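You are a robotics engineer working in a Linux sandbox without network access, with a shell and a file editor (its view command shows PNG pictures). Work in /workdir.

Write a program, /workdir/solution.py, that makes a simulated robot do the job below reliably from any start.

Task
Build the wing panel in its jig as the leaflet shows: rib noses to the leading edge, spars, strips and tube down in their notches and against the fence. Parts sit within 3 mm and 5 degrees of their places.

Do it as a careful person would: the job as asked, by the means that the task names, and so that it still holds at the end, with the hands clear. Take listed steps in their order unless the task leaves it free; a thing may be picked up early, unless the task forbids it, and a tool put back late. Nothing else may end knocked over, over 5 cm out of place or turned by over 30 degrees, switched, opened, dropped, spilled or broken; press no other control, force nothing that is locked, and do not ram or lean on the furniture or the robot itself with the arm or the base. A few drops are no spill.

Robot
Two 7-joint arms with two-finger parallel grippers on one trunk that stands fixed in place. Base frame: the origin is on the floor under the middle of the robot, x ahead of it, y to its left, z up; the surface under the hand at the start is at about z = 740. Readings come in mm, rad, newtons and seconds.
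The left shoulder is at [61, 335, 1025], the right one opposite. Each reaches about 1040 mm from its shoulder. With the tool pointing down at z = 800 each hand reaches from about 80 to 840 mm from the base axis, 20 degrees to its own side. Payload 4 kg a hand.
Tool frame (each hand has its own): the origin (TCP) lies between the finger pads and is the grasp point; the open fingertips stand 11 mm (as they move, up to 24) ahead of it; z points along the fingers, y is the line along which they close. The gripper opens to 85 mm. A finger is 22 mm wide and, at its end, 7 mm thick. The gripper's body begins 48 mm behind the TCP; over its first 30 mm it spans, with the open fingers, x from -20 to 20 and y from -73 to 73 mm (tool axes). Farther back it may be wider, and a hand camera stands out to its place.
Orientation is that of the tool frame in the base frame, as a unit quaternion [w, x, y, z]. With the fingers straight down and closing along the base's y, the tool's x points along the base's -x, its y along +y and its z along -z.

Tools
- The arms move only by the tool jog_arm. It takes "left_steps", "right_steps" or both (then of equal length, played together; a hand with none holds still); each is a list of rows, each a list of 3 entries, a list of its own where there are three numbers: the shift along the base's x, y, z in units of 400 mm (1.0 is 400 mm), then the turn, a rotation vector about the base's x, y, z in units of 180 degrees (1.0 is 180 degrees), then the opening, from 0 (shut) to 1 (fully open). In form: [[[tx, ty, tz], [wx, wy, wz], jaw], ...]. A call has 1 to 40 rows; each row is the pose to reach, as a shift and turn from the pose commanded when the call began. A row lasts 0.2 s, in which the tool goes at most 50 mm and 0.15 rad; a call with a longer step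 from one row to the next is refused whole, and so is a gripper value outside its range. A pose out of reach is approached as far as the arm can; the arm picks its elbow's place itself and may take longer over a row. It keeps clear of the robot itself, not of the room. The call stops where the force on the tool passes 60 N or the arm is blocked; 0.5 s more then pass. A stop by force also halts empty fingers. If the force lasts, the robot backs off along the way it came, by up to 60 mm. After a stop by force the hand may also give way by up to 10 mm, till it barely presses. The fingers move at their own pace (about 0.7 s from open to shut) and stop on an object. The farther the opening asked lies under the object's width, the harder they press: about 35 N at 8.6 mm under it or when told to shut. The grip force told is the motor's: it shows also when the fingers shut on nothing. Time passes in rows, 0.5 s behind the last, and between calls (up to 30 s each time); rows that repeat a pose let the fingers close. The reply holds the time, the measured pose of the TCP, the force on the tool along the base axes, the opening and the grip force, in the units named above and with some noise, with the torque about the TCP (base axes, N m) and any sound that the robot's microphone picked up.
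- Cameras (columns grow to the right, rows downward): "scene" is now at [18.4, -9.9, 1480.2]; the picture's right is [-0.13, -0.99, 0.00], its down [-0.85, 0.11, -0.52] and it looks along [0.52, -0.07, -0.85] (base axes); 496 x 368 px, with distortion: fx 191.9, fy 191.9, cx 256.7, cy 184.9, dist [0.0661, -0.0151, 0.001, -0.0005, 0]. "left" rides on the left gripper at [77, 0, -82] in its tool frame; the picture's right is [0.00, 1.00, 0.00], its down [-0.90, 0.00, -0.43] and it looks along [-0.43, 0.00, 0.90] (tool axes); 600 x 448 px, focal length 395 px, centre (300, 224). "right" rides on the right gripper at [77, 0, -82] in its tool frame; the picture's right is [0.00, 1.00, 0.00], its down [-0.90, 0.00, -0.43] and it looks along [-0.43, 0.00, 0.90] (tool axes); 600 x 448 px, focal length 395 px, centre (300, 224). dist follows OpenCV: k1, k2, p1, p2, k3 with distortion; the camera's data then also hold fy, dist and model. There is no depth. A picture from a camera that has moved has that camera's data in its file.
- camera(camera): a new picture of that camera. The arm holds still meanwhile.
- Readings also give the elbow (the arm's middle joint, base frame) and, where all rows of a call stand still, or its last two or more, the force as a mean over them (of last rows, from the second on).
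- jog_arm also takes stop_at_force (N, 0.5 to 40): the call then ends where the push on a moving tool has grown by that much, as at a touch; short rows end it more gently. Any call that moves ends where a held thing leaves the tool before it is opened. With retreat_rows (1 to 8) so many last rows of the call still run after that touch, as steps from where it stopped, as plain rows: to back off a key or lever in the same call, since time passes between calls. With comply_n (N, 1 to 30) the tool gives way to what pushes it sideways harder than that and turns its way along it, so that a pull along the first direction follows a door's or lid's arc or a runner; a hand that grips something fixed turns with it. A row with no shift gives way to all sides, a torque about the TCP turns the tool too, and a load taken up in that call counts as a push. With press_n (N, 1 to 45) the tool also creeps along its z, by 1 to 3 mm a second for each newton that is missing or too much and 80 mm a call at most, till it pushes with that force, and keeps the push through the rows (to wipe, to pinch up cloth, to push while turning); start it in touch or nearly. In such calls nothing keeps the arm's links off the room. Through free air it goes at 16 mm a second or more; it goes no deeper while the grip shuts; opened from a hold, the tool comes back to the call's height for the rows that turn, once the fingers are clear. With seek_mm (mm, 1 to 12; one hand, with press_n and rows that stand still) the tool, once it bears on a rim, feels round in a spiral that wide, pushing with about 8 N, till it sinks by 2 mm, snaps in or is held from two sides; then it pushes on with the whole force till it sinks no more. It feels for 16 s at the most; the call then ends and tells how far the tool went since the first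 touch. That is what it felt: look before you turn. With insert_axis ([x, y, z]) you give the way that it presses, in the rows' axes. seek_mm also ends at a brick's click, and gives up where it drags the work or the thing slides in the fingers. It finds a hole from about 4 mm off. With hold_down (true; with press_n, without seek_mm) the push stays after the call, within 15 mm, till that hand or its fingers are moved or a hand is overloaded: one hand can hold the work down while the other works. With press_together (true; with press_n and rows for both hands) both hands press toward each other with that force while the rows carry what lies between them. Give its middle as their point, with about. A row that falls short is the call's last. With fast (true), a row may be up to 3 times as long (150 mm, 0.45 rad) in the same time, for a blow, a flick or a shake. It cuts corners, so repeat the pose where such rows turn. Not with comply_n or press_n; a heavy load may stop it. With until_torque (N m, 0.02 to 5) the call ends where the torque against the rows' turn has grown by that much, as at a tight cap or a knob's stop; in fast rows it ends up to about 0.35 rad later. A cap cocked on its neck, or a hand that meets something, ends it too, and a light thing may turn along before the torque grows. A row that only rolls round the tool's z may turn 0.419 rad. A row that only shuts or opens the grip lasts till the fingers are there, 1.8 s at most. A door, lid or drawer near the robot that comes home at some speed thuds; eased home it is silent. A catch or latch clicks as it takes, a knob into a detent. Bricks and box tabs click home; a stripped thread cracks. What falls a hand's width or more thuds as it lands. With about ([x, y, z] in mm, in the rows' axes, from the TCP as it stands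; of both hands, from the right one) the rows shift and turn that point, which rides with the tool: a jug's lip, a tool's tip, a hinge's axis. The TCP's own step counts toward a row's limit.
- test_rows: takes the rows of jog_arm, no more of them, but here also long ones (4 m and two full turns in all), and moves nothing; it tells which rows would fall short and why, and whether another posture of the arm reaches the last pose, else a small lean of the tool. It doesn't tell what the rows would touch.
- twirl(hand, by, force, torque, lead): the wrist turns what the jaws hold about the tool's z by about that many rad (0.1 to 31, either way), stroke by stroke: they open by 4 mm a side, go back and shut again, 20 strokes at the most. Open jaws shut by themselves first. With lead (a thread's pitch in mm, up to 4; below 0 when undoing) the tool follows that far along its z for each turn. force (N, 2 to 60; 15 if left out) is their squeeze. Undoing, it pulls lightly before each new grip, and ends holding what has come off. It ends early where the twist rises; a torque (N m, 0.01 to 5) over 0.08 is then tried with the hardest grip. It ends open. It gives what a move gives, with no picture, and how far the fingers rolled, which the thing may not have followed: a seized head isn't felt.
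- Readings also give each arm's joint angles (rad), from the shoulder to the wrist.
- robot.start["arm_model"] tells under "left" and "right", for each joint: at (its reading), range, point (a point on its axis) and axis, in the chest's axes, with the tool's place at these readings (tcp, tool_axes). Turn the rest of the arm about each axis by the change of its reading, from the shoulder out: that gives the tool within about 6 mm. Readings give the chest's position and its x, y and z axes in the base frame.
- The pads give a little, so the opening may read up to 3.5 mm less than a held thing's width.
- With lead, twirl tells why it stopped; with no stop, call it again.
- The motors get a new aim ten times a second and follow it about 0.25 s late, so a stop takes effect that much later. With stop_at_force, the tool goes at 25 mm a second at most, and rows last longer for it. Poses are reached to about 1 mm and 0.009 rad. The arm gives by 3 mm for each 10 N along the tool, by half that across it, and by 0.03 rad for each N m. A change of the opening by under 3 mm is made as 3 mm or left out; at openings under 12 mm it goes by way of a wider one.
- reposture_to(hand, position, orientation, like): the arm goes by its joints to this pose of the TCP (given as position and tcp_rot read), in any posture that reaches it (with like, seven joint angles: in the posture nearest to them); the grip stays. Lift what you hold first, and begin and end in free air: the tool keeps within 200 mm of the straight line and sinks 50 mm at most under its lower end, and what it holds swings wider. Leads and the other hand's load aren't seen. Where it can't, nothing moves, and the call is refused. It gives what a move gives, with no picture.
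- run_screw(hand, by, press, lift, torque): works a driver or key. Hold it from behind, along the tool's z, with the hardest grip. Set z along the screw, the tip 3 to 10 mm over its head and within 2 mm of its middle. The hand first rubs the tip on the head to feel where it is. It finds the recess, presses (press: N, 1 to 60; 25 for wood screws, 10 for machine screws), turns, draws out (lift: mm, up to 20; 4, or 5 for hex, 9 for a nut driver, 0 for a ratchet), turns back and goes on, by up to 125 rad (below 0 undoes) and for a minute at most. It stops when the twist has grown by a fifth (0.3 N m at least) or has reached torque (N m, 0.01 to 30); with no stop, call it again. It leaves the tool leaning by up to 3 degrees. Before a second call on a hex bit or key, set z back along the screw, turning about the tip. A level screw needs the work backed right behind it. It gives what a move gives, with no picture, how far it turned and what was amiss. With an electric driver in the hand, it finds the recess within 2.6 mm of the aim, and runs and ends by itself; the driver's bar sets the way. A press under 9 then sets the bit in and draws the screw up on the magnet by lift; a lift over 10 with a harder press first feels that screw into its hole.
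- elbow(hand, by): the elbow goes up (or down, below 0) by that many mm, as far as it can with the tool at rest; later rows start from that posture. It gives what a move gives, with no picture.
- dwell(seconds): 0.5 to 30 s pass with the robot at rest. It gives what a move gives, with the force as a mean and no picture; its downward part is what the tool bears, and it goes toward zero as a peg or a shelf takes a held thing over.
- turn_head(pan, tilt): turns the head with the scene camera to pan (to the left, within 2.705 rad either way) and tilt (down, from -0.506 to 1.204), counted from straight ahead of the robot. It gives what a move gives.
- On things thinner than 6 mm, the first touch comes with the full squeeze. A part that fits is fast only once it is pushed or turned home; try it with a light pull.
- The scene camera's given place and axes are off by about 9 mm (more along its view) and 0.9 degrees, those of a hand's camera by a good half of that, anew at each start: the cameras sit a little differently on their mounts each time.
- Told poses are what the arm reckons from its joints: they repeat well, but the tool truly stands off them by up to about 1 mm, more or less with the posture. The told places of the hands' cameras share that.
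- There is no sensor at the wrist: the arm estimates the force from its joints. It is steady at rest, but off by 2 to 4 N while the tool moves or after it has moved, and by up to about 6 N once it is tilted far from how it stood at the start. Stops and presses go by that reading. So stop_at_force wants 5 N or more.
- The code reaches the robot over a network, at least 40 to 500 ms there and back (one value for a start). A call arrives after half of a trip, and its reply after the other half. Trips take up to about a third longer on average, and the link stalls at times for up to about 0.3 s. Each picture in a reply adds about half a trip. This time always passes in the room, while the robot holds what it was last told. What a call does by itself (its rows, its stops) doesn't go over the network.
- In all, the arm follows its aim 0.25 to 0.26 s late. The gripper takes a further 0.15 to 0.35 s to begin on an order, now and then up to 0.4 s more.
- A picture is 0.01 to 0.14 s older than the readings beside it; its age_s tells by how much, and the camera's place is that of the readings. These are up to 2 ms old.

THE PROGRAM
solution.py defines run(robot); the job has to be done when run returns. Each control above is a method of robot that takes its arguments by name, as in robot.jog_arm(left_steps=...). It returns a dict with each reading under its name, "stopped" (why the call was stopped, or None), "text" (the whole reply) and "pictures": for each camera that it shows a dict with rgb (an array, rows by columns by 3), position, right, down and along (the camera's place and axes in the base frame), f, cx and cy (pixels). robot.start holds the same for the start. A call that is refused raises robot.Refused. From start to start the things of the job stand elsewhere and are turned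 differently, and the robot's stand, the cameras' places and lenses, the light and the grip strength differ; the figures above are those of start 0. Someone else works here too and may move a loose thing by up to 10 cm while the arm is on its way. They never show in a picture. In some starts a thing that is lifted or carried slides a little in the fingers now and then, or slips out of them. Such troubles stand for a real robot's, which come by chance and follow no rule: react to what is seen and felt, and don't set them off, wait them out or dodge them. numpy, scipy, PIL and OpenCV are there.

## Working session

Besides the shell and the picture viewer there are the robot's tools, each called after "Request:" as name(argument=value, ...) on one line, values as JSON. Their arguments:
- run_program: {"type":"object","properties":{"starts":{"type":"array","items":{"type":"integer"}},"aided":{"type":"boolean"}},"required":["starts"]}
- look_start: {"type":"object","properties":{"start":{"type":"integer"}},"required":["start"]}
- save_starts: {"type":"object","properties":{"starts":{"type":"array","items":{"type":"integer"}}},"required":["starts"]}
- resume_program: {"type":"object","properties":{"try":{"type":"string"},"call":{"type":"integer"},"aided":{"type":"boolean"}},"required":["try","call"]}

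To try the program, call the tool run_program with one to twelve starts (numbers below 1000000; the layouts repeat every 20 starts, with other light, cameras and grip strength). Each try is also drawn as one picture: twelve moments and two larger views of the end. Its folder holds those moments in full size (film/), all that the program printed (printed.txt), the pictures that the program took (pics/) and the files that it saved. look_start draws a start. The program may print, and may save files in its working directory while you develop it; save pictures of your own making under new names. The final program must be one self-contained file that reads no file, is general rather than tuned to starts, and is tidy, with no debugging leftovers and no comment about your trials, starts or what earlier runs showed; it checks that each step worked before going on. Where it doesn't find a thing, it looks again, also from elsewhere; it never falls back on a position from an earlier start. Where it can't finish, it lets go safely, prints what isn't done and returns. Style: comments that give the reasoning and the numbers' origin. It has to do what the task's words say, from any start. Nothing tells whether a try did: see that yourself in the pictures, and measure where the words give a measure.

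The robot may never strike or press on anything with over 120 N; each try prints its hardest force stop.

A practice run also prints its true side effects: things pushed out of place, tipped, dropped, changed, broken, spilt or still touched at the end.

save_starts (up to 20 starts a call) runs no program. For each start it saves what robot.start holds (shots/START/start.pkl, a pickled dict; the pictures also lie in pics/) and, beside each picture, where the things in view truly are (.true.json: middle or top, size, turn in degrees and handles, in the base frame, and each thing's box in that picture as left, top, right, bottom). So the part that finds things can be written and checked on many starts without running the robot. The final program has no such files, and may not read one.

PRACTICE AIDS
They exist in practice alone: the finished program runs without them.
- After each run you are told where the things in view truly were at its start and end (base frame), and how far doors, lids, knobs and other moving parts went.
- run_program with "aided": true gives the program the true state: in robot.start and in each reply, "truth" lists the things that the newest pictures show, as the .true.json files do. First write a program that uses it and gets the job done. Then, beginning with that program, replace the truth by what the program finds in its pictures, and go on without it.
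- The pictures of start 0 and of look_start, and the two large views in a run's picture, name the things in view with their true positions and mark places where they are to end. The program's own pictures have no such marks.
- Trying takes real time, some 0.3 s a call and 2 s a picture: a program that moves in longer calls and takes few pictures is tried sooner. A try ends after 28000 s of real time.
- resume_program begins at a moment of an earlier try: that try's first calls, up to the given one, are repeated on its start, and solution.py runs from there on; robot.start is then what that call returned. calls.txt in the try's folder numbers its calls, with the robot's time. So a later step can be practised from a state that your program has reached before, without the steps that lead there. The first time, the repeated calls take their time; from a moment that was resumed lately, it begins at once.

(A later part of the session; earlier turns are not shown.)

```bash
cd /workdir && sed -n 272,436p src/g_build.py
```

```text
                                 (spot_, side, hand, lean, roll))
                                for hand in (0, 180) for lean in range(-44, 45, 2)]
        own = self.arms[part.stock.side]
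        # The other hand has to pass it on, but a part on its side has to be passed on anyway.
        options = [(cost + (0 if arm is own else 150 if how[1] == 0 else -30)
                    + 15 * sum(arm is old for old, _ in self.tried), arm, turned, how)
                   for cost, turned, how in options for arm in self.arms.values()]
        for _, arm, turned, how in sorted(options, key=lambda option: option[0]):
            grip = Grip(part, *how)
            shallow = turned @ grip.tool.shifted(grip.spare * grip.up)
            if (arm.works_at(turned @ grip.tool)
                    and (arm is not own or not grip.final or self.fits_place(part, grip))
                    and self.free(shallow, grip.opening - 4)):
                return arm, turned, grip
        raise Trouble("the fingers cannot get at it")

    def last_look(self, arm, part, pose, grip):
        """From over the grip, where the part really is, and how clearly it shows there."""
        arm.settle(pose @ grip.over)
        view = arm.look()
        doubt = part.doubt(along=0 if part.stick else 3, across=5, yaw=1.5, side=grip.side)
        fits = [fit_solid([view], part.solid, pose, doubt, grip.point)]
        # The leading edge's round side shows best from straight above.
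        if part.kind == "leading" and grip.side == 0:
            fits.append(fit_solid([view], part.solid, fits[0][0] @ part.variants[1], doubt))
            if fits[1][1][0] > max(fits[0][1][0] + 0.1, 0.5):
                del fits[0]
        return fits[0][0], fits[0][1][0]

    def clasp(self, arm, part, pose, grip):
        """Goes from over the grip onto the part and shuts the fingers on it. Returns the load, or
        None if something is in the way or a flat rib has escaped them."""
        arm.settle(pose @ grip.over, 0.5)
        goal = pose @ grip.tool
        up = pose.R @ grip.up
        if arm.go(goal, pace=5, stop=8):
            if (arm.pose.p - goal.p) @ up > grip.spare:
                return arm.move(pose @ grip.over, pace=5)
            # The pads catch an edge of 3 mm only while the fingers bear on what it lies on.
            if grip.flat:
                arm.go(arm.aim.shifted(-2 * up))
        arm.grip(0)
        if part.rib and not grip.flat and arm.width > 5:
            # Two ribs: this one is out of its slot and leans on the other. It stands the taller.
            arm.grip(grip.opening)
            arm.move(goal.shifted(0.85 * grip.spare * up))
            arm.grip(0)
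        # The opening reads true to 0.3 mm. A stick is wider across its corners; a tapering part's
        # width depends on just where it is held.
        under = 1.5 if part.stick else min(2.5, grip.width / 2)
        over = 0.9 if part.stick else 1.6 if part.rib else 2.4
        if not -under < arm.width - grip.width < over:
            if not grip.flat:
                raise Trouble(f"the fingers shut to {arm.width:.1f} mm, not {grip.width:.1f}")
            arm.grip(grip.opening)
            return arm.move(pose @ grip.over, pace=5)
        # The pads have centred the part and turned it parallel to themselves.
        held = arm.pose.inv @ pose @ Pose(grip.point)
        across = held.R @ part.solid.spine.R @ turn("x", grip.side)[:, 1]
        square_up = Rotation.align_vectors([(0, np.sign(across[1]), 0)], [across])[0].as_matrix()
        held = Pose(held.p * (1, 0, 1), square_up @ held.R) @ Pose(-grip.point)
        arm.load = Load(arm, part, grip, held, pose)
        return arm.load

    def crowding(self, pose):
        """How far a flat rib has to slide, tail first, to stand out beyond the ribs in the jig or
        the rack. With a finger's width out, its nose just stays on their comb; on the table it can
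        go on till the whole hand is clear."""
        in_row = pose if pose.p[1] > BOARD_BOX[0][1] else self.rack.inv @ pose
        ahead = in_row.p[0] * in_row.R[0, 0]
        return min(23 + ahead, 65) if pose.p[2] > -5 else np.clip(55 + ahead, 15, 90)

    def shove(self, arm, pose, grip):
        """Pushes a flat rib lengthwise out of the crowd. The shut fingers come down 4 mm ahead of
        its nose and 18 mm from its straight edge, the side on which a neighbour is nearest."""
        self.shoves += 1
        ahead = pose @ Pose(((90, 0, 18) - grip.point) * (1, 0, 1))
        arm.fly(ahead @ grip.over, jaw=0)
        arm.go(ahead @ grip.tool, pace=5, stop=8)
        if (arm.pose.p - (ahead @ grip.tool).p)[2] < grip.spare:
            arm.go(arm.aim.shifted(-(4 + self.crowding(pose)) * pose.R[:, 0]), pace=3, stop=8)

    def pick(self, part, pose):
        for _ in range(7):
            arm, pose, grip = self.choose_grip(part, pose)
            self.park(self.other(arm))
            if arm.side != part.stock.side:
                arm.swing((pose @ grip.over).shifted((0, 0, FLYING)))
            arm.fly(pose @ grip.over, jaw=grip.opening)
            # Someone may have moved it meanwhile.
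            seen, clear = self.last_look(arm, part, pose, grip)
            if clear < 0.35:
                raise Trouble("it no longer lies where it was")
            pose, turned = seen, seen.R[:, 0] @ pose.R[:, 0] < 0
            if not turned:
                self.tried.append((arm, pose(grip.point)))
                if self.clasp(arm, part, pose, grip):
                    self.tried.pop()
                    return arm.load
                if grip.flat and self.shoves < 3 and self.crowding(pose) > 4:
                    self.shove(arm, pose, grip)
                    raise Trouble("it lay too near another rib")
        raise Trouble("the fingers meet something on the way to it")

    def meeting(self, load, grip):
        """A pose of the part above the jig at which both hands have their grips, and the swivel
        of each elbow for it; None if there is none."""
        tools = {load.arm.side: load.held.inv, self.other(load.arm).side: grip.tool}
        left, right = (tools[side]((0, 0, -WRIST)) for side in ("left", "right"))
        middle = (load.grip.point + grip.point) / 2
        # Each wrist goes to its own side, and both above the part.
        axes = Rotation.align_vectors([left - right, (left + right) / 2 - middle + grip.up],
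                                      [(0, 1, 0), (0, 0, 1)], [np.inf, 1])[0].as_matrix()
        where = load.arm.jig.inv((470, 0, load.arm.jig.p[2] + 200))
        for yaw, pitch in sorted(((yaw, pitch) for yaw in range(-40, 41, 20)
                                  for pitch in range(-180, 180, 15)), key=np.linalg.norm):
            pose = Pose(where, turn("yz", (pitch, yaw))) @ Pose(middle, axes).inv
            swivels = {side: next((swivel for swivel in (SWIVEL, 30, 5, 80) if all(
                self.arms[side].posture(pose @ tool @ Pose((0, 0, -back)), swivel) is not None
                for back in (0, 100))), None) for side, tool in tools.items()}
            if None not in swivels.values() and pose(load.part.solid.corners)[:, 2].min() > 90:
                return pose, swivels
        return None

    def plan_hand_over(self, load):
        """The other hand's grip and their meeting. The part's own hand takes it as it goes in; the
        other hand takes it so that the own hand can do that next."""
        part = load.part
        finals = [Grip(part, spot_, 0, hand, lean) for spot_ in part.spots for hand in (0, 180)
                  for lean in sorted(range(-44, 45, 4), key=abs)]
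        finals = [grip for grip in finals if self.fits_place(part, grip)]
        giving_back = load.arm.side != part.stock.side
        between = (Grip(part, spot_, 0, hand, lean) for lean in (60, -60, 30, -30)
                   for spot_ in part.holds for hand in (0, 180))
        for grip in finals if giving_back else between:
            if grip.clears(load.grip) and (giving_back or any(f.clears(grip) for f in finals)):
                meeting = self.meeting(load, grip)
                if meeting:
                    return grip, *meeting
        raise Trouble("the hands cannot pass it between them")

    def hand_over(self, load):
        """Passes the part to the other hand, to right it after a fall."""
        giver, taker, part = load.arm, self.other(load.arm), load.part
        if load.grip.flat:
            # The rib tapers, so it may have swung round as the fingers shut.
            seen, clear = fit_solid([giver.look()], part.solid, load.pose,
                                    part.doubt(3, 2, yaw=12, side=90), load.grip.point)
            if clear[0] > 0.4:
                load.held = giver.pose.inv @ seen
        grip, pose, swivels = self.plan_hand_over(load)
        load.raise_to(FLYING + 30)
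        giver.swing(pose @ load.held.inv @ Pose((0, 0, -80)), swivels[giver.side])
        taker.grip(grip.opening + 6)
        taker.swing(pose @ grip.away, swivels[taker.side])
        giver.move(pose @ load.held.inv, pace=20)
        try:
            taker.move(load.pose @ grip.over, pace=10, stop=8)
            seen, clear = self.last_look(taker, part, load.pose, grip)
            plain = clear > 0.4 and part.distance(seen, load.pose) < 10
            taken = self.clasp(taker, part, seen if plain else load.pose, grip)
            if taken is None:
                raise Trouble("the hands are in each other's way")
        except Trouble:
            taker.grip(grip.opening)
```

```bash
cd /workdir && ls src; grep -n "class Arm" src/*.py; cat src/f_*.py | sed -n 1,400p
```

```text
a_head.py
b_view.py
c_solid.py
d_find.py
d_stray.py
e_arm.py
f_parts.py
g_build.py
src/e_arm.py:12:class Arm:


# ---------------------------------------------------------------------------------------------
# The leaflet's steps.
# ---------------------------------------------------------------------------------------------
CARRY = 64.0        # a carried part's underside above the plan: 24 over the fence
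HOVER = 50.0        # where it is measured: near the plan's lines, but clear of all if it has slid


class Stock:
    """Where a kind of part is laid out: the hand on that side, the middle and half size of the
    area, the height above the table, and the turns in which the parts usually lie."""

    def __init__(self, side, middle, half, rest, angles):
        self.side, self.half, self.angles = side, np.array(half, float), angles
        self.middle = np.array([*middle, rest - BOARD])


RACK = Stock("right", (-20, -380), (200, 200), 15.3, np.arange(-45, 46, 2))
RAILS = Stock("left", (0, 330), (190, 170), 12.3, np.arange(60, 121, 1))
STOCKS = {"ply": RACK, "balsa": RACK, "spar": RAILS, "strip": RAILS, "leading": RAILS,
          "trailing": RAILS,
          "tube": Stock("left", (-190, 60), (140, 330), 0, np.arange(0, 180, 3)),
          "tip": Stock("right", (-190, -160), (140, 330), 0, np.arange(0, 360, 3))}


class Part:
    """A part and how to handle it. place is its pose in the jig. The fingers may take it at any
    of the spots along it, best first, their tips coming down to toe above its underside. In the
    jig the tips have to stay above floor; if need be the part slides the rest."""

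    def __init__(self, name, kind, place, spots, toe, floor=2.0):
        self.name, self.kind, self.place = name, kind, place
        self.spots, self.toe, self.floor = spots, toe, floor
        self.solid, self.stock = SOLIDS[kind], STOCKS[kind]
        self.stick, self.rib = self.solid.long == 1, kind in ("ply", "balsa")
        self.carry = HOVER if self.rib else CARRY       # a rib does not pass over the fence
        # The ways to lay it in one place, rolled and end for end, and those that look the same.
        spine, corners = self.solid.spine, self.solid.corners
        self.variants = [spine @ Pose(R=turn("zx", (about, roll))) @ spine.inv
                         for roll in (0, 90, 180, 270) for about in (0, 180)]
        self.symmetries = [variant for variant in self.variants
                           if cKDTree(corners).query(variant(corners))[0].max() < 0.1]
        self.keyed = len(self.symmetries) < len(self.variants)
        # From above it looks much the same end for end; the tip does if it is also upside down.
        self.twins = [self.variants[k] for k in (0, 5 if kind == "tip" else 1)[:1 + self.keyed]]
        # Spots that will do for lifting it or handing it over; the tip's ends taper too steeply.
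        step = (0.2 if kind == "tip" else 0.3) * self.solid.box[1][self.solid.long]
        self.holds = step * np.array([0, 1, -1, 2, -2, 3, -3])

    def doubt(self, along=0.0, across=0.0, up=0.0, roll=0.0, pitch=0.0, yaw=0.0, side=0):
        """Freedoms for fit_solid, named as the part lies with that side up."""
        axes = np.abs(np.rint(self.solid.spine.R @ turn("x", side)))
        return np.r_[axes @ (along, across, up), axes @ (roll, pitch, yaw)]

    def heading(self, pose):
        return (pose @ self.solid.spine).yaw

    def distance(self, a, b):
        """How far the corner that moves most lies apart in two poses."""
        corners = self.solid.corners
        return min(np.linalg.norm((a @ same)(corners) - b(corners), axis=1).max()
                   for same in self.symmetries)

    def miss(self, pose):
        """How far it lies from its place. Nothing sinks into its seat, but a dark strip in the
        shade looks 2 mm lower than it is."""
        sunk = (self.place(self.solid.spine.p) - pose(self.solid.spine.p))[2]
        return self.distance(pose.shifted((0, 0, np.clip(sunk, 0, 2.5))), self.place)

    def in_stock(self, pose):
        """Whether it rests as it was laid out."""
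        return any(at.R[2, 2] > 0.96 and abs(at.p[2] - self.stock.middle[2]) < 3
                   for at in (pose @ same for same in self.symmetries))


class Grip:
    """A way to hold a part: at a spot along it, from its top (side 0) or from so many degrees
    round it. With hand 180 the camera is on the other side; lean and roll tilt the hand."""

    def __init__(self, part, spot, side=0, hand=0, lean=0, roll=0):
        self.side = side
        self.final = side == 0 and spot in part.spots       # it can be put in with this grip
        self.flat = part.rib and side % 180 != 0            # a toppled rib, taken by its edges
        frame = Pose(spot * np.eye(3)[part.solid.long], part.solid.spine.R @ turn("x", side))
        section = frame.inv(part.solid.points)
        section = section[np.abs(section[:, 0]) < 11]
        low, high = section.min(0), section.max(0)
        _, self.width, height = high - low
        # Slanted faces, as the tip has, need more room; a rib that has toppled in the rack has
        # little between its neighbours.
        room = 14 if part.kind == "tip" else 5.5 if self.flat else 9
        self.opening = self.width + room + 0.45 * abs(roll)
        toe = min(part.toe, max(height - 8, 1.2)) if side == 0 else max(height - 13, -3)
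        # How much higher the fingers may stay if they meet something.
        self.spare = height - toe - min(5, height / 2)
        axes = turn("x", roll) @ hand_axes(hand, lean)
        # The pad's middle, 9 mm behind its tip, is at the spot and its lowest corner at toe.
        pad = np.array([0, (low[1] + high[1]) / 2,
                        low[2] + toe + 11 * abs(axes[2, 0]) - 9 * axes[2, 2]])
        self.point, self.up = frame(pad), frame.R @ turn("x", roll)[:, 2]
        self.tool = frame @ Pose(pad - (FINGERTIP - 9) * axes[:, 2], axes)
        # Where the fingertips are clear of any part, and well back from there.
        self.over = self.tool.shifted(32 * self.up)
        self.away = self.over @ Pose((0, 0, -70))

    def clears(self, other):
        """Whether two hands can hold the part with these grips at once, and come and go."""
        pairs = [(self.tool, other.tool), (self.over, other.tool), (self.tool, other.over)]
        return not any(inside((b.inv @ a)(hand_points(self.opening)), hand_boxes(other.opening), 10)
                       for a, b in pairs)


def leaflet():
    """The parts in the leaflet's order."""
    y = FENCE_Y - 165.0             # the middle of a stick whose end is at the fence
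    bays = [20, 60, -20, -60]       # midway between two ribs, and near a stick's middle
    crest = [13, 38, -12]           # where a rib is high and has no notch
    ends = [62, -35, -60]
    # The fence stands 5 mm from the first rib and the last rib 5 mm from the tip, too near for a
    # finger: it stays above them. The tip is held at its rear, where that rib is lowest. The
    # finger at the lower spar thickens upward and would meet the front comb.
    return ([Part("lower spar", "spar", level(27, y, BED), bays, 1.0, floor=14.5),
             Part("rib 1", "ply", level(0, STATIONS[0], BED), crest, 16.5, floor=FENCE_TOP + 1)]
            + [Part(f"rib {k + 1}", "ply" if k < 3 else "balsa", level(0, STATIONS[k], BED),
                    crest + ends, 14.0, floor=20.5) for k in range(1, 9)]
            + [Part("leading edge", "leading", level(81.5, y, BED), bays, 0.0),
               Part("trailing edge", "trailing", level(-88, y, BED), bays, -4.0),
               Part("joiner tube", "tube", level(-1, y + 115, BED + 13), [-16, 24], 1.2),
               Part("wing tip", "tip", level(0, -181.5, BED), [-64], 3.5, floor=26.0),
               Part("top spar", "spar", level(27, y, BED + 19.7), bays, -3.0),
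               Part("front strip", "strip", level(55, y, BED + 17.3), bays, -3.0),
               Part("rear strip", "strip", level(-38, y, BED + 13.3), bays, -3.0)])
```

```bash
cd /workdir && cat src/e_arm.py
```

```text
# ---------------------------------------------------------------------------------------------
# The arms.
# ---------------------------------------------------------------------------------------------
CAMERA = Pose((77, 0, -82), turn("y", -25.5) @ turn("z", 90))     # in the tool's frame
# The first six joints (degrees) with the hand ahead of its shoulder and the elbow out.
POSTURE = [-50, 45, -65, 90, 40, 80]
SWIVEL = 55.0       # how far the elbow is usually turned outward from straight up


class Arm:
    """One arm with its gripper and camera. It takes and gives poses in the jig's frame; each arm
    has its own idea of where that is, which cancels most of its errors."""

    def __init__(self, robot, side):
        self.robot, self.side = robot, side
        self.sign = 1 if side == "left" else -1
        self.reply = robot.start
        self.jig = Pose()
        self.commanded = self.pose      # in the base frame; a call's rows count from it
        self.jaw = 85.0
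        self.mount, self.gains = np.zeros(6), np.full(3, 1 / 230)
        self.slack = 1.0                # how many times the usual errors this arm has
        self.load = None
        # Where the camera has seen held parts (offset, skew), and how far each sighting counts.
        self.sightings, self.weights = [(0.0, 0.0)], [0.02]
        model = robot.start["arm_model"][side]
        chest = Pose(robot.start["chest position"], np.array(robot.start["chest axes"]).T)
        self.points, self.axes = chest(model["point"]), np.array(model["axis"]) @ chest.R.T
        self.zero, self.range = np.array(model["at"]), np.array(model["range"])
        self.tool = self.pose
        self.shoulder = self.points[1]

    @property
    def pose(self):
        w, x, y, z = self.reply[self.side + "_tcp_rot"]
        return self.jig.inv @ Pose(self.reply[self.side + "_position"],
                                   Rotation.from_quat((x, y, z, w)).as_matrix())

    @property
    def aim(self):
        return self.jig.inv @ self.commanded

    @property
    def home(self):
        """The waiting place: high in front of its own shoulder, out of the other arm's way."""
        return self.jig.inv @ Pose((430, 450 * self.sign, 1010), hand_axes(180))

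    @property
    def width(self):
        return self.reply[self.side + "_width"]

    def twist(self, pose):
        """About where the last joint stands (degrees), and the heading at which it is at zero:
        when the camera looks back at the shoulder, but for the 35 degrees that the elbow
        stands out to the side."""
        wrist = pose((0, 0, -WRIST)) - self.jig.inv(self.shoulder)
        middle = np.degrees(np.arctan2(wrist[1], wrist[0])) + 180 - 35 * self.sign
        return wrap(hand_angles(pose.R)[0] - middle), middle

    def angles(self, pose):
        """Yaw, lean and roll, the yaw unwound so that no turn passes the last joint's stop."""
        return np.r_[sum(self.twist(pose)), hand_angles(pose.R)[1:]]

    def reaches(self, pose):
        """The wrist is neither too far, nor folded up, nor at the trunk, the last joint is off
        its stops, and the hand keeps away from where the other one waits."""
        tcp, wrist = self.jig(pose([(0, 0, 0), (0, 0, -WRIST)]))
        return (290 < np.linalg.norm(wrist - self.shoulder) < REACH and np.hypot(*wrist[:2]) > 240
                and abs(self.twist(pose)[0]) < 150
                and min(tcp[1] * self.sign, wrist[1] * self.sign) > -290)

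    def links(self, joints):
        """For these joint angles, in the base frame: the tool's pose, and each joint's point and
        axis."""
        turns = Rotation.from_rotvec(self.axes * (joints - self.zero)[:, None]).as_matrix()
        moved, points, axes = Pose(), [], []
        for point, axis, R in zip(self.points, self.axes, turns):
            points.append(moved(point))
            axes.append(moved.R @ axis)
            moved = moved @ Pose(point - R @ point, R)
        return moved @ self.tool, np.array(points), np.array(axes)

    def posture(self, pose, swivel=SWIVEL):
        """Joint angles for the pose with the elbow out, or None if they would lie near a stop or
        the hand would point along the forearm, where it cannot turn freely."""
        goal = self.jig @ pose
        reach = goal((0, 0, -WRIST)) - self.shoulder
        left = np.cross((0, 0, 1), reach)
        # Normal of the plane through shoulder, elbow and wrist.
        normal = Rotation.from_rotvec(-self.sign * swivel * reach / np.linalg.norm(reach),
                                      degrees=True).apply(left / np.linalg.norm(left))
        joints = np.radians(POSTURE + [-self.sign * self.twist(pose)[0]])
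        for _ in range(40):
            tool, points, axes = self.links(joints)
            # An angle counts like the arc that it makes at 300 mm.
            miss = np.r_[goal.p - tool.p, 300 * Rotation.from_matrix(goal.R @ tool.R.T).as_rotvec(),
                         normal @ (self.shoulder - points[3])]
            if np.abs(miss).max() < 0.5:
                joints = np.radians(wrap(np.degrees(joints)))
                room = np.minimum(joints - self.range[:, 0], self.range[:, 1] - joints).min()
                return joints if room > 0.15 and joints[5] > 0.3 else None
            rates = np.c_[np.cross(axes, tool.p - points), 300 * axes,
                          np.cross(axes, points[3] - points) @ normal * (np.arange(7) < 3)]
            step = np.linalg.solve(rates @ rates.T + 100 * np.eye(7), rates @ miss)
            joints = joints + step * min(1.0, 0.4 / np.abs(step).max())
        return None

    def works_at(self, pose):
        """Whether the arm moves freely at the pose and above it."""
        return all(self.reaches(at) and any(self.posture(at, swivel) is not None
                                            for swivel in (SWIVEL, 30, 80))
                   for at in (pose, pose.shifted((0, 0, 55))))

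    def line(self, start, goal, pace):
        """The rows' poses from start to goal. A row may turn 0.15 rad (8.6 degrees) at the most;
        a large turn goes the way round that the last joint allows."""
        gap, a, b = start.gap(goal), self.angles(start), self.angles(goal)
        small = np.linalg.norm(gap[3:]) < 20
        turning = np.linalg.norm(gap[3:]) if small else np.abs(b - a).sum()
        count = int(np.ceil(max(1, np.linalg.norm(gap[:3]) / pace, turning / 8)))
        return [start.nudged(gap * t) if small else
                Pose(start.p + (goal.p - start.p) * t, hand_axes(*(a + (b - a) * t)))
                for t in np.arange(1, count + 1) / count]

    def mind_load(self):
        if self.load and self.width < self.load.grip.width / 2:
            self.commanded = self.jig @ self.pose
            raise Trouble("it slipped out of the fingers")

    def go(self, *waypoints, jaw=None, pace=45.0, rest=0, stop=None):
        """Straight lines through the waypoints at pace mm a row, then rest rows standing still.
        With stop (N) it halts at a touch. Returns why the robot stopped early, or None."""
        self.jaw = self.jaw if jaw is None else jaw
        path, last = [], self.aim
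        for goal in waypoints:
            path += [self.jig @ pose for pose in self.line(last, goal, pace)]
            last = goal
        path += [path[-1]] * rest
        extra = {} if stop is None else {"stop_at_force": stop}
        for first in range(0, len(path), 40):
            start, chunk = self.commanded, path[first:first + 40]
            rows = [[((pose.p - start.p) / 400).tolist(),
                     (Rotation.from_matrix(pose.R @ start.R.T).as_rotvec() / np.pi).tolist(),
                     self.jaw / 85.0] for pose in chunk]
            self.reply = self.robot.jog_arm(**{self.side + "_steps": rows}, **extra)
            self.commanded, reached = chunk[-1], self.jig @ self.pose
            self.mind_load()
            miss = reached.gap(self.commanded)
            if self.reply["stopped"] and stop is not None and len(waypoints) == 1:
                # After a touch the commanded pose stays on the line, as far as the tool got.
                way = (path[-1].p - start.p) / max(np.linalg.norm(path[-1].p - start.p), 1e-6)
                self.commanded = Pose(start.p + way * ((reached.p - start.p) @ way), start.R)
            elif self.reply["stopped"] or max(np.linalg.norm(miss[:3]) / 8,
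                                              np.linalg.norm(miss[3:]) / 2) > 1:
                self.commanded = reached
            else:
                continue
            return self.reply["stopped"] or "it fell short"
        return None

    def move(self, *waypoints, **how):
        """As go, through free air, where nothing should stop the arm."""
        stopped = self.go(*waypoints, **how)
        if stopped:
            raise Trouble(f"the {self.side} arm did not get there: {stopped}")

    def fly(self, goal, exact=True, **how):
        """To the goal by a way that stays above everything on the table."""
        if self.aim.p[2] < FLYING - 1:
            self.move(self.aim.shifted((0, 0, FLYING - self.aim.p[2])), pace=30)
        stopped = self.go(goal.shifted((0, 0, max(0.0, FLYING - goal.p[2]))), goal, **how)
        if stopped and (exact or self.reply["stopped"]):
            raise Trouble(f"the {self.side} arm did not get there: {stopped}")

    def grip(self, opening):
        """Sets the fingers; a row that does nothing else lasts till they are there."""
        self.go(self.aim, jaw=opening, rest=2)

    def settle(self, goal, yaw_within=0.3, tries=6):
        """The arm leaves out steps under about 1 mm and 0.5 degrees, so it lands a little off, and
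        differently each time that it comes from farther away. Come again till it is close."""
        self.move(goal, rest=1)
        for _ in range(tries):
            off = self.pose.p - goal.p
            spin = Rotation.from_matrix(self.pose.R @ goal.R.T).as_rotvec(degrees=True)
            if np.abs(off).max() < 0.65 and abs(spin[2]) < yaw_within and np.abs(spin).max() < 0.45:
                break
            # Half of the miss is taken for a lasting offset of the commanded pose.
            drift = Rotation.from_rotvec(spin / 2, degrees=True).as_matrix()
            self.commanded = self.jig @ Pose(self.aim.p + off / 2, drift @ self.aim.R)
            self.move(Pose(goal.p + (0, 0, 4), turn("z", 1.3) @ goal.R), goal)

    def reposture(self, goal, swivel=SWIVEL, stages=1):
        """Goes to the goal by the joints, in so many stages. Returns whether the robot took them
        all on."""
        joints = self.posture(goal, swivel)
        if joints is None:
            return False
        postures = np.linspace(self.reply[self.side + "_joint angles"], joints, stages + 1)[1:]
        poses = [self.links(like)[0] for like in postures[:-1]] + [self.jig @ goal]
        if any(self.jig.inv(pose.p)[2] < FLYING for pose in poses[:-1]):
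            return False
        for pose, like in zip(poses, postures):
            x, y, z, w = Rotation.from_matrix(pose.R).as_quat()
            try:
                self.reply = self.robot.reposture_to(hand=self.side, position=pose.p.tolist(),
                                                     orientation=[w, x, y, z], like=like.tolist())
            except self.robot.Refused:
                return False
            reached = self.jig @ self.pose
            there = not self.reply["stopped"] and np.linalg.norm(reached.p - pose.p) < 8
            self.commanded = pose if there else reached
            self.mind_load()
        return True

    def swing(self, goal, swivel=SWIVEL):
        """To a pose high above the table by the joints. Along straight lines the elbow drifts to
        where it likes; this way the posture is always a good one."""
        # On the way the tool may sink 50 mm.
        if self.aim.p[2] < FLYING + 29:
            self.go(self.aim.shifted((0, 0, FLYING + 30 - self.aim.p[2])), pace=30)
        # A turn that is too wide for one swing goes by way of the waiting place, or bit by bit.
        if not (self.reposture(goal, swivel) or self.reposture(self.home)
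                and any(self.reposture(goal, swivel, stages) for stages in (1, 5))):
            self.fly(goal, exact=False)

    def look(self):
        picture = self.robot.camera(camera=self.side)["pictures"][self.side]
        self.gains = white_balance(picture["rgb"], self.gains)
        return View(picture, self.jig, self.pose, self.width, self.mount, self.gains)

    def look_at(self, target, offset, yaw=180.0, show=None):
        """A picture of the target from about target + offset, the hand's heading about yaw, with
        the points show in it if that can be. Out of reach, the hand turns about the line of
        sight and draws toward its waiting place."""
        distance = np.linalg.norm(offset)
        homeward = (self.home.p - target - offset) * (1, 1, 0)
        homeward *= distance / max(np.linalg.norm(homeward), 1.0)
        options = []
        for step in np.arange(0, 1, 0.08):
            way = -(offset + step * homeward)
            way /= np.linalg.norm(way)
            for spin in range(-90, 91, 15):
                x, y, z = turn("z", -yaw - spin) @ way
                # The middle of what the fingers leave free lies 14 degrees off the tool's axis.
                roll = np.arcsin(np.clip(y / 0.97, -1, 1))
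                lean = np.arctan2(x, -z) - np.arctan2(0.243, 0.97 * np.cos(roll))
                axes = hand_axes(yaw + spin, np.degrees(lean), np.degrees(roll))
                pose = Pose(target - distance * way - axes @ CAMERA.p, axes)
                pose = pose.shifted(way * max(0.0, FLYING + 25 - pose.p[2]) / way[2])
                if axes[2, 2] < -0.7 and self.reaches(pose):
                    q = (pose @ CAMERA).inv([target] if show is None else show)
                    # The free part of the picture, in focal lengths from its middle.
                    outside = (np.abs(q[:, :2] / q[:, 2:] - (0, -0.17)) - (0.73, 0.37)).max()
                    options.append((step + abs(spin) / 150 + 4 * max(outside, 0), pose))
        for _, pose in sorted(options, key=lambda option: option[0]):
            if self.posture(pose) is not None:
                self.swing(pose)
                # Pictures are a little older than the readings, so come to rest first.
                self.go(self.aim, jaw=85.0, rest=2)
                return self.look()
        raise Trouble(f"the {self.side} hand cannot get a view of that place")
```

```bash
cd /workdir && awk '$2>780 && $2<1750' runs/037_start246/calls.txt | awk '{printf "%s:%s:%s ", $1,int($2),substr($4,1,3)} END{print ""}' | fold -w 200 | head -40; ls runs/037_start246/pics | wc -l; cat sheet2.py
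```

```text
322:781:rep 323:782:jog 324:783:cam 325:791:rep 326:794:jog 327:795:jog 328:796:cam 329:797:jog 330:800:jog 331:802:jog 332:803:jog 333:805:jog 334:807:jog 335:808:jog 336:809:jog 337:816:rep 338:819:
jog 339:819:cam 340:823:rep 341:824:jog 342:825:cam 343:829:rep 344:831:jog 345:831:cam 346:850:rep 347:851:jog 348:852:cam 349:855:rep 350:856:jog 351:857:cam 352:859:rep 353:861:jog 354:861:cam 355:
865:rep 356:866:jog 357:867:cam 358:877:rep 359:878:jog 360:879:cam 361:884:rep 362:886:jog 363:886:cam 364:895:rep 365:896:jog 366:897:cam 367:903:rep 368:905:jog 369:905:cam 370:911:rep 371:912:jog 
372:913:cam 373:918:rep 374:919:jog 375:920:cam 376:926:rep 377:928:jog 378:928:cam 379:934:rep 380:936:jog 381:936:cam 382:942:rep 383:944:jog 384:944:cam 385:948:rep 386:953:rep 387:955:jog 388:955:
cam 389:960:rep 390:961:jog 391:962:cam 392:966:rep 393:968:jog 394:968:cam 395:978:rep 396:980:jog 397:981:jog 398:982:cam 399:983:jog 400:986:jog 401:987:jog 402:989:jog 403:990:jog 404:992:jog 405:
994:jog 406:995:jog 407:1002:rep 408:1004:jog 409:1004:cam 410:1008:rep 411:1009:jog 412:1010:cam 413:1014:rep 414:1016:jog 415:1016:cam 416:1033:rep 417:1034:jog 418:1034:cam 419:1037:rep 420:1038:jo
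g 421:1039:cam 422:1041:rep 423:1043:jog 424:1043:cam 425:1047:rep 426:1049:jog 427:1049:cam 428:1059:rep 429:1060:jog 430:1061:cam 431:1066:rep 432:1068:jog 433:1068:cam 434:1076:rep 435:1077:jog 436
:1078:cam 437:1085:rep 438:1086:jog 439:1087:cam 440:1093:rep 441:1094:jog 442:1094:cam 443:1098:rep 444:1099:jog 445:1100:cam 446:1106:rep 447:1108:jog 448:1108:cam 449:1115:rep 450:1117:jog 451:1117
:cam 452:1121:rep 453:1127:rep 454:1128:jog 455:1129:cam 456:1133:rep 457:1135:jog 458:1135:cam 459:1140:rep 460:1141:jog 461:1142:cam 462:1151:rep 463:1153:jog 464:1154:jog 465:1155:cam 466:1156:jog 
467:1159:jog 468:1161:jog 469:1162:jog 470:1164:jog 471:1165:jog 472:1165:cam 473:1167:jog 474:1168:jog 475:1171:jog 476:1173:jog 477:1174:jog 478:1176:jog 479:1177:jog 480:1178:cam 481:1179:jog 482:1
182:jog 483:1184:jog 484:1185:jog 485:1187:jog 486:1188:jog 487:1189:cam 488:1190:jog 489:1193:jog 490:1194:jog 491:1196:jog 492:1198:jog 493:1199:jog 494:1200:jog 495:1200:cam 496:1202:jog 497:1205:j
og 498:1207:jog 499:1208:jog 500:1210:jog 501:1211:jog 502:1212:cam 503:1213:jog 504:1216:jog 505:1217:jog 506:1219:jog 507:1221:jog 508:1223:jog 509:1225:jog 510:1226:jog 511:1228:jog 512:1228:cam 51
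3:1230:jog 514:1232:jog 515:1237:rep 516:1239:jog 517:1239:cam 518:1243:rep 519:1244:jog 520:1245:cam 521:1249:rep 522:1251:jog 523:1251:cam 524:1271:rep 525:1273:jog 526:1273:cam 527:1276:rep 528:127
7:jog 529:1277:cam 530:1280:rep 531:1281:jog 532:1282:cam 533:1283:jog 534:1287:rep 535:1288:jog 536:1289:cam 537:1298:rep 538:1299:jog 539:1300:cam 540:1302:rep 541:1304:jog 542:1304:cam 543:1307:rep
 544:1308:jog 545:1308:cam 546:1313:rep 547:1314:jog 548:1314:cam 549:1323:rep 550:1325:jog 551:1325:cam 552:1327:rep 553:1329:jog 554:1329:cam 555:1332:rep 556:1333:jog 557:1333:cam 558:1337:rep 559:
1339:jog 560:1339:cam 561:1347:rep 562:1348:jog 563:1349:cam 564:1354:rep 565:1356:jog 566:1356:cam 567:1364:rep 568:1365:jog 569:1365:cam 570:1372:rep 571:1373:jog 572:1374:cam 573:1379:rep 574:1381:
jog 575:1381:cam 576:1385:rep 577:1386:jog 578:1387:cam 579:1392:rep 580:1393:jog 581:1394:cam 582:1398:rep 583:1403:rep 584:1405:jog 585:1405:cam 586:1410:rep 587:1411:jog 588:1412:cam 589:1416:rep 5
90:1418:jog 591:1418:cam 592:1429:rep 593:1434:rep 594:1436:jog 595:1436:cam 596:1439:rep 597:1440:jog 598:1441:cam 599:1443:rep 600:1445:jog 601:1445:cam 602:1447:jog 603:1451:rep 604:1452:jog 605:14
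53:cam 606:1461:rep 607:1463:jog 608:1463:cam 609:1466:rep 610:1467:jog 611:1468:cam 612:1470:rep 613:1471:jog 614:1472:cam 615:1476:rep 616:1477:jog 617:1478:cam 618:1487:jog 619:1488:jog 620:1489:ca
m 621:1490:jog 622:1493:jog 623:1494:jog 624:1496:jog 625:1497:jog 626:1499:jog 627:1499:cam 628:1501:jog 629:1503:jog 630:1505:jog 631:1506:jog 632:1508:jog 633:1509:jog 634:1509:cam 635:1511:jog 636
:1514:jog 637:1515:jog 638:1517:jog 639:1519:jog 640:1521:jog 641:1522:jog 642:1524:jog 643:1524:cam 644:1525:jog 645:1528:jog 646:1530:jog 647:1531:jog 648:1533:jog 649:1534:jog 650:1535:cam 651:1537
:jog 652:1539:jog 653:1540:jog 654:1541:jog 655:1543:jog 656:1544:jog 657:1544:cam 658:1546:jog 659:1548:jog 660:1550:jog 661:1553:jog 662:1555:jog 663:1556:jog 664:1558:jog 665:1559:jog 666:1560:jog 
667:1561:cam 668:1562:jog 669:1564:jog 670:1566:jog 671:1567:jog 672:1569:jog 673:1570:jog 674:1576:rep 675:1578:jog 676:1579:cam 677:1582:rep 678:1584:jog 679:1584:cam 680:1589:rep 681:1590:jog 682:1
591:cam 683:1609:rep 684:1610:jog 685:1611:cam 686:1613:rep 687:1614:jog 688:1615:cam 689:1617:rep 690:1619:jog 691:1619:cam 692:1620:jog 693:1624:rep 694:1626:jog 695:1626:cam 696:1634:rep 697:1636:j
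og 698:1636:cam 699:1639:rep 700:1641:jog 701:1641:cam 702:1648:rep 703:1649:jog 704:1650:cam 705:1656:rep 706:1657:jog 707:1658:cam 708:1661:rep 709:1662:jog 710:1663:cam 711:1669:rep 712:1671:jog 71
3:1671:cam 714:1677:rep 715:1678:jog 716:1679:cam 717:1682:rep 718:1688:rep 719:1689:jog 720:1690:cam 721:1695:rep 722:1696:jog 723:1696:cam 724:1701:rep 725:1703:jog 726:1703:cam 727:1713:rep 728:171
7:rep 729:1719:jog 730:1719:cam 731:1722:rep 732:1723:jog 733:1724:cam 734:1726:rep 735:1728:jog 736:1728:cam 737:1730:jog 738:1734:rep 739:1735:jog 740:1736:cam 741:1744:rep 742:1746:jog 743:1746:cam
 744:1749:rep 
596
import sys,glob,os
from PIL import Image, ImageDraw
run=sys.argv[1]; out=sys.argv[2]; a,b=int(sys.argv[3]),int(sys.argv[4]); step=int(sys.argv[5]) if len(sys.argv)>5 else 1
W=int(sys.argv[6]) if len(sys.argv)>6 else 5
P=sorted(glob.glob(f'runs/{run}/pics/*.png'),key=lambda s:int(os.path.basename(s).split('_')[0]))
P=[p for p in P if a<=int(os.path.basename(p).split('_')[0])<=b][::step]
w=1800//W;h=w*448//600
S=Image.new('RGB',(w*W,h*((len(P)+W-1)//W)))
for i,p in enumerate(P):
    im=Image.open(p).convert('RGB').resize((w,h)); ImageDraw.Draw(im).text((4,4),os.path.basename(p),fill=(255,0,0)); S.paste(im,(w*(i%W),h*(i//W)))
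S.save(out); print(len(P))
```

```bash
cd /workdir && ls runs/037_start246/pics/*.png | sed 's/.*\///' | sort -n | tr '\n' ' ' | fold -w 200 | sed -n 4,16p; python sheet2.py 037_start246 s.png 340 900 5 6
```

```text
20_right.png 223_right.png 227_right.png 244_left.png 245_right.png 254_right.png 258_right.png 261_right.png 264_right.png 267_right.png 280_right.png 283_right.png 286_right.png 290_right.png 293_ri
ght.png 296_right.png 299_right.png 302_right.png 314_right.png 317_right.png 320_right.png 324_right.png 327_right.png 330_right.png 333_right.png 336_right.png 339_right.png 343_right.png 346_right.
png 349_right.png 352_right.png 355_right.png 359_right.png 362_right.png 366_left.png 369_left.png 372_left.png 377_right.png 388_right.png 391_right.png 394_right.png 398_right.png 401_right.png 404
_right.png 407_right.png 410_right.png 413_right.png 417_right.png 420_right.png 423_right.png 426_right.png 429_right.png 432_right.png 436_right.png 440_left.png 443_left.png 446_left.png 450_right.
png 462_right.png 465_right.png 468_right.png 471_right.png 474_right.png 477_right.png 481_right.png 484_right.png 487_right.png 490_right.png 493_right.png 496_right.png 499_right.png 503_right.png 
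506_right.png 510_left.png 513_left.png 516_left.png 520_right.png 528_right.png 536_right.png 543_right.png 551_right.png 558_right.png 569_right.png 574_right.png 577_right.png 580_right.png 583_rig
ht.png 586_right.png 589_right.png 593_right.png 597_right.png 600_right.png 603_right.png 606_right.png 609_right.png 612_right.png 615_right.png 618_right.png 621_right.png 624_right.png 627_right.p
ng 631_right.png 634_right.png 637_right.png 640_right.png 644_left.png 647_left.png 650_left.png 654_right.png 657_right.png 661_right.png 665_right.png 668_right.png 671_right.png 674_right.png 677_
right.png 680_right.png 687_right.png 694_right.png 704_right.png 711_right.png 718_right.png 728_right.png 737_right.png 740_right.png 743_right.png 747_right.png 750_right.png 753_right.png 757_righ
t.png 760_right.png 763_right.png 766_right.png 769_right.png 772_right.png 775_right.png 778_right.png 782_left.png 786_left.png 789_left.png 793_right.png 796_right.png 799_right.png 803_right.png 8
06_right.png 809_right.png 812_right.png 816_right.png 819_right.png 822_right.png 825_right.png 829_right.png 832_right.png 839_right.png 846_right.png 853_right.png 860_right.png 868_right.png 876_r
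ight.png 886_left.png 902_right.png 915_left.png 916_right.png 926_right.png 929_right.png 932_right.png 935_right.png 947_left.png 948_right.png 957_right.png 960_right.png 963_right.png 966_right.pn
g 981_left.png 982_right.png 991_right.png 994_right.png 997_right.png 1000_right.png 1016_left.png 1017_right.png 1026_right.png 1029_right.png 1033_right.png 1036_right.png 1052_left.png 1053_right.
27
```

View /workdir/s.png

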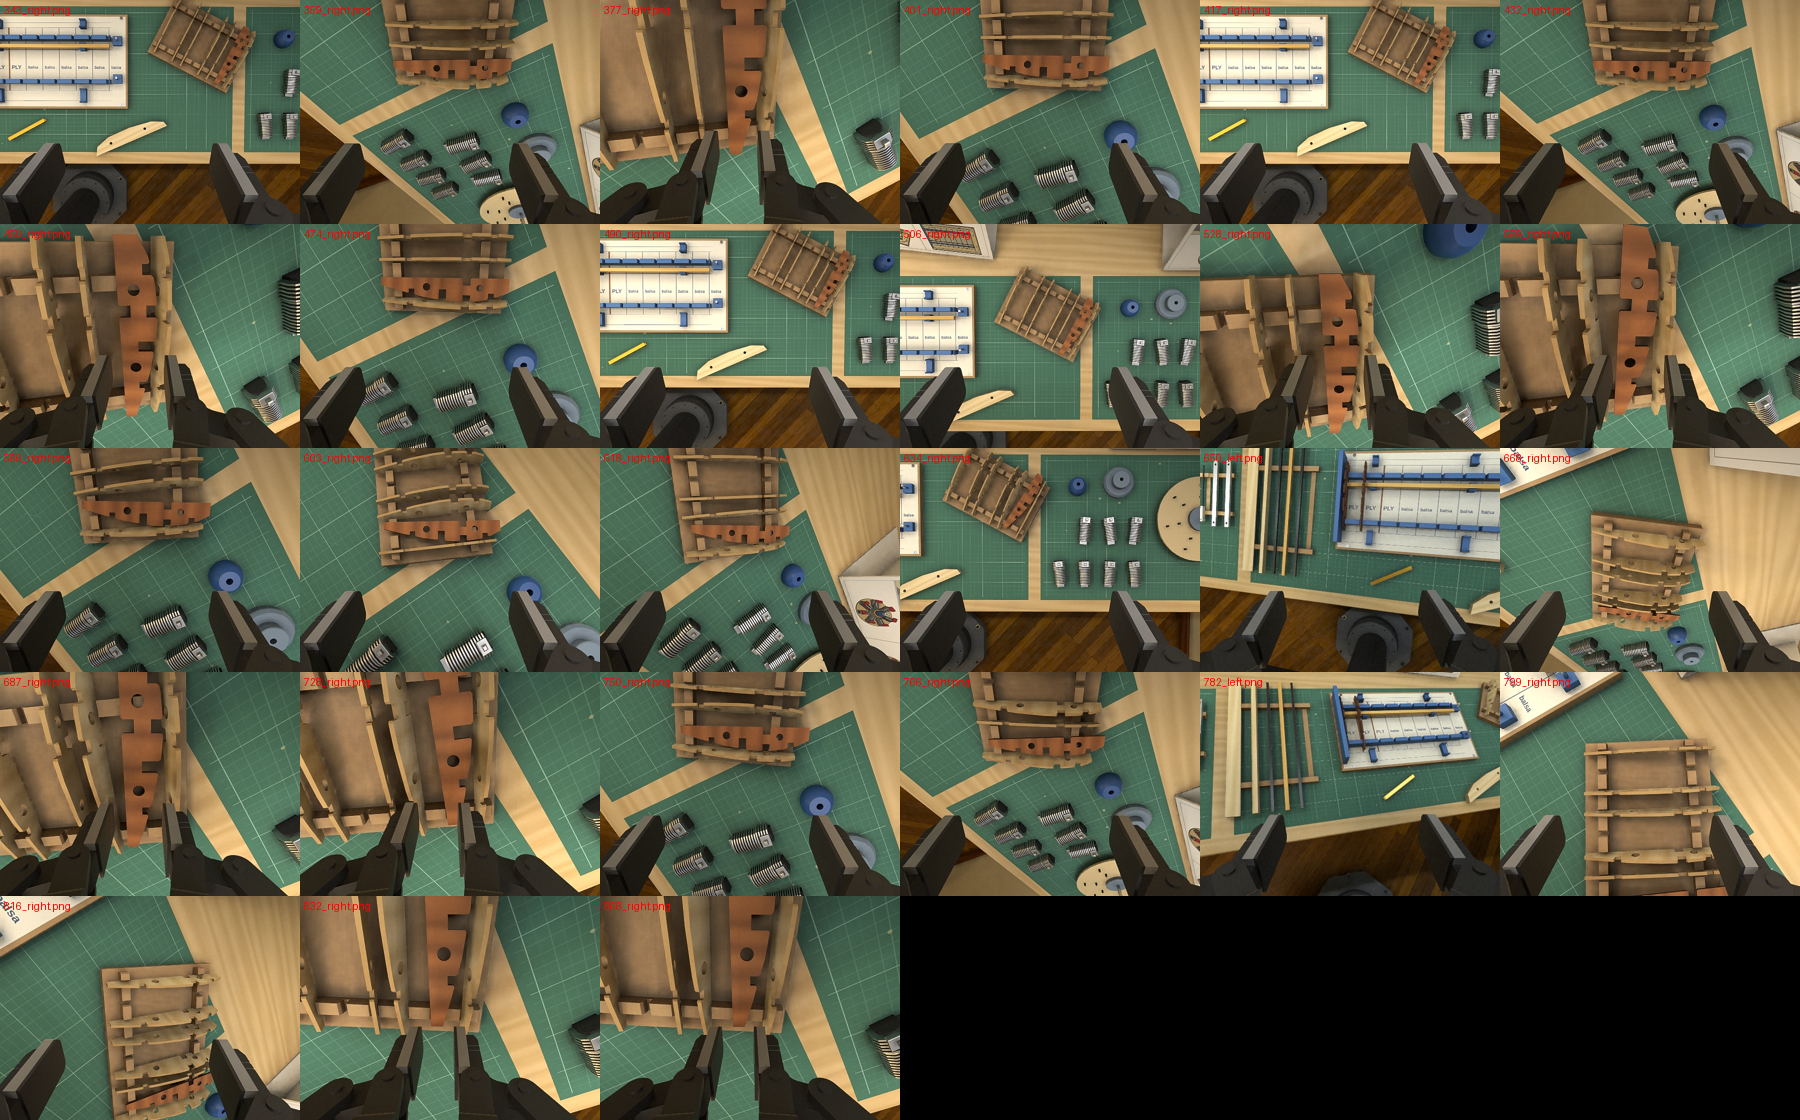

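```bash
cd /workdir && for d in runs/037_start*; do cmp -s solution.py $d/solution.py || echo "differs $d"; done; grep -n -i -E "truth|open\(|pickle|\.save|imwrite|imread|np\.load|start [0-9]|trial|debug|TODO|earlier run|practice" solution.py; echo ---; grep -n -E "^(import|from) |print\(" solution.py; echo ---; sed -n 1,30p solution.py; echo ---; grep -c "slipped" runs/037_start*/printed.txt
```

```text
567:        trials = np.stack(np.meshgrid(*[np.linspace(-1, 1, 2 * int(np.clip(n, 2, 60)) + 1)
569:        at = np.rint(4 * ((trials * span) @ rates[rows][:, which].T + reach)).astype(int) + 1
573:        d[which] = span * trials[np.argmax(score * (1 - 0.1 * (trials ** 2).mean(1)))]
---
2:from contextlib import suppress
3:from itertools import chain
5:import cv2
6:import numpy as np
7:from scipy.ndimage import gaussian_filter1d, map_coordinates, maximum_filter
8:from scipy.optimize import least_squares
9:from scipy.spatial import cKDTree
10:from scipy.spatial.transform import Rotation
667:def footprint(solid, cell):
689:    face, sides, ends = footprint(solid, cell)
1975:                print(f"{part.name}: {trouble}")
2011:        print(f"Stopped: {trouble}. Not done: {', '.join(missing)}.")
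---
"""Builds the wing panel in its jig, in the order of the leaflet."""
from contextlib import suppress
from itertools import chain

import cv2
import numpy as np
from scipy.ndimage import gaussian_filter1d, map_coordinates, maximum_filter
from scipy.optimize import least_squares
from scipy.spatial import cKDTree
from scipy.spatial.transform import Rotation

# ---------------------------------------------------------------------------------------------
# The kit (mm). All sizes were measured from close pictures of the jig and the parts.
# Jig frame: origin on the printed plan under the middle of the fifth rib, X toward the leading
# edge, Y toward the fence, Z up.
# ---------------------------------------------------------------------------------------------
BOARD = 12.3                    # plan above the table
BOARD_BOX = (-122.0, -208.0), (110.0, 184.0)
BED = 9.7                       # floor of the comb slots, the saddles and the tip's pads
FENCE_Y, FENCE_TOP = 166.5, 39.7
BAY = 40.0                      # from rib to rib
STATIONS = 160.0 - BAY * np.arange(9)
COMBS = (-55.0, 47.0)
# The printed lines: one under each rib, and six along the span.
PLAN_RIBS = STATIONS + [0.07, 0.13, 0.10, 0.12, 0.10, -0.14, -0.20, -0.26, 0.07]
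PLAN_SPANS = (86.8, 75.05, 31.05, 22.8, -75.3, -100.3)
# Boxes (low corner, high corner) round all that stands on the plan.
JIG_BOXES = ([((x - 5, -166, -1), (x + 5, 167, 18.7)) for x in COMBS]
             + [((-102, FENCE_Y, -1), (92, 176.5, FENCE_TOP))]
             + [((a, y - 7, -1), (b, y + 7, 15.8))
---
runs/037_start245/printed.txt:3
runs/037_start246/printed.txt:3
runs/037_start247/printed.txt:0
runs/037_start248/printed.txt:0
runs/037_start249/printed.txt:0
runs/037_start250/printed.txt:0
runs/037_start251/printed.txt:2
runs/037_start252/printed.txt:1
runs/037_start253/printed.txt:0
runs/037_start254/printed.txt:0
runs/037_start255/printed.txt:0
runs/037_start256/printed.txt:0
```

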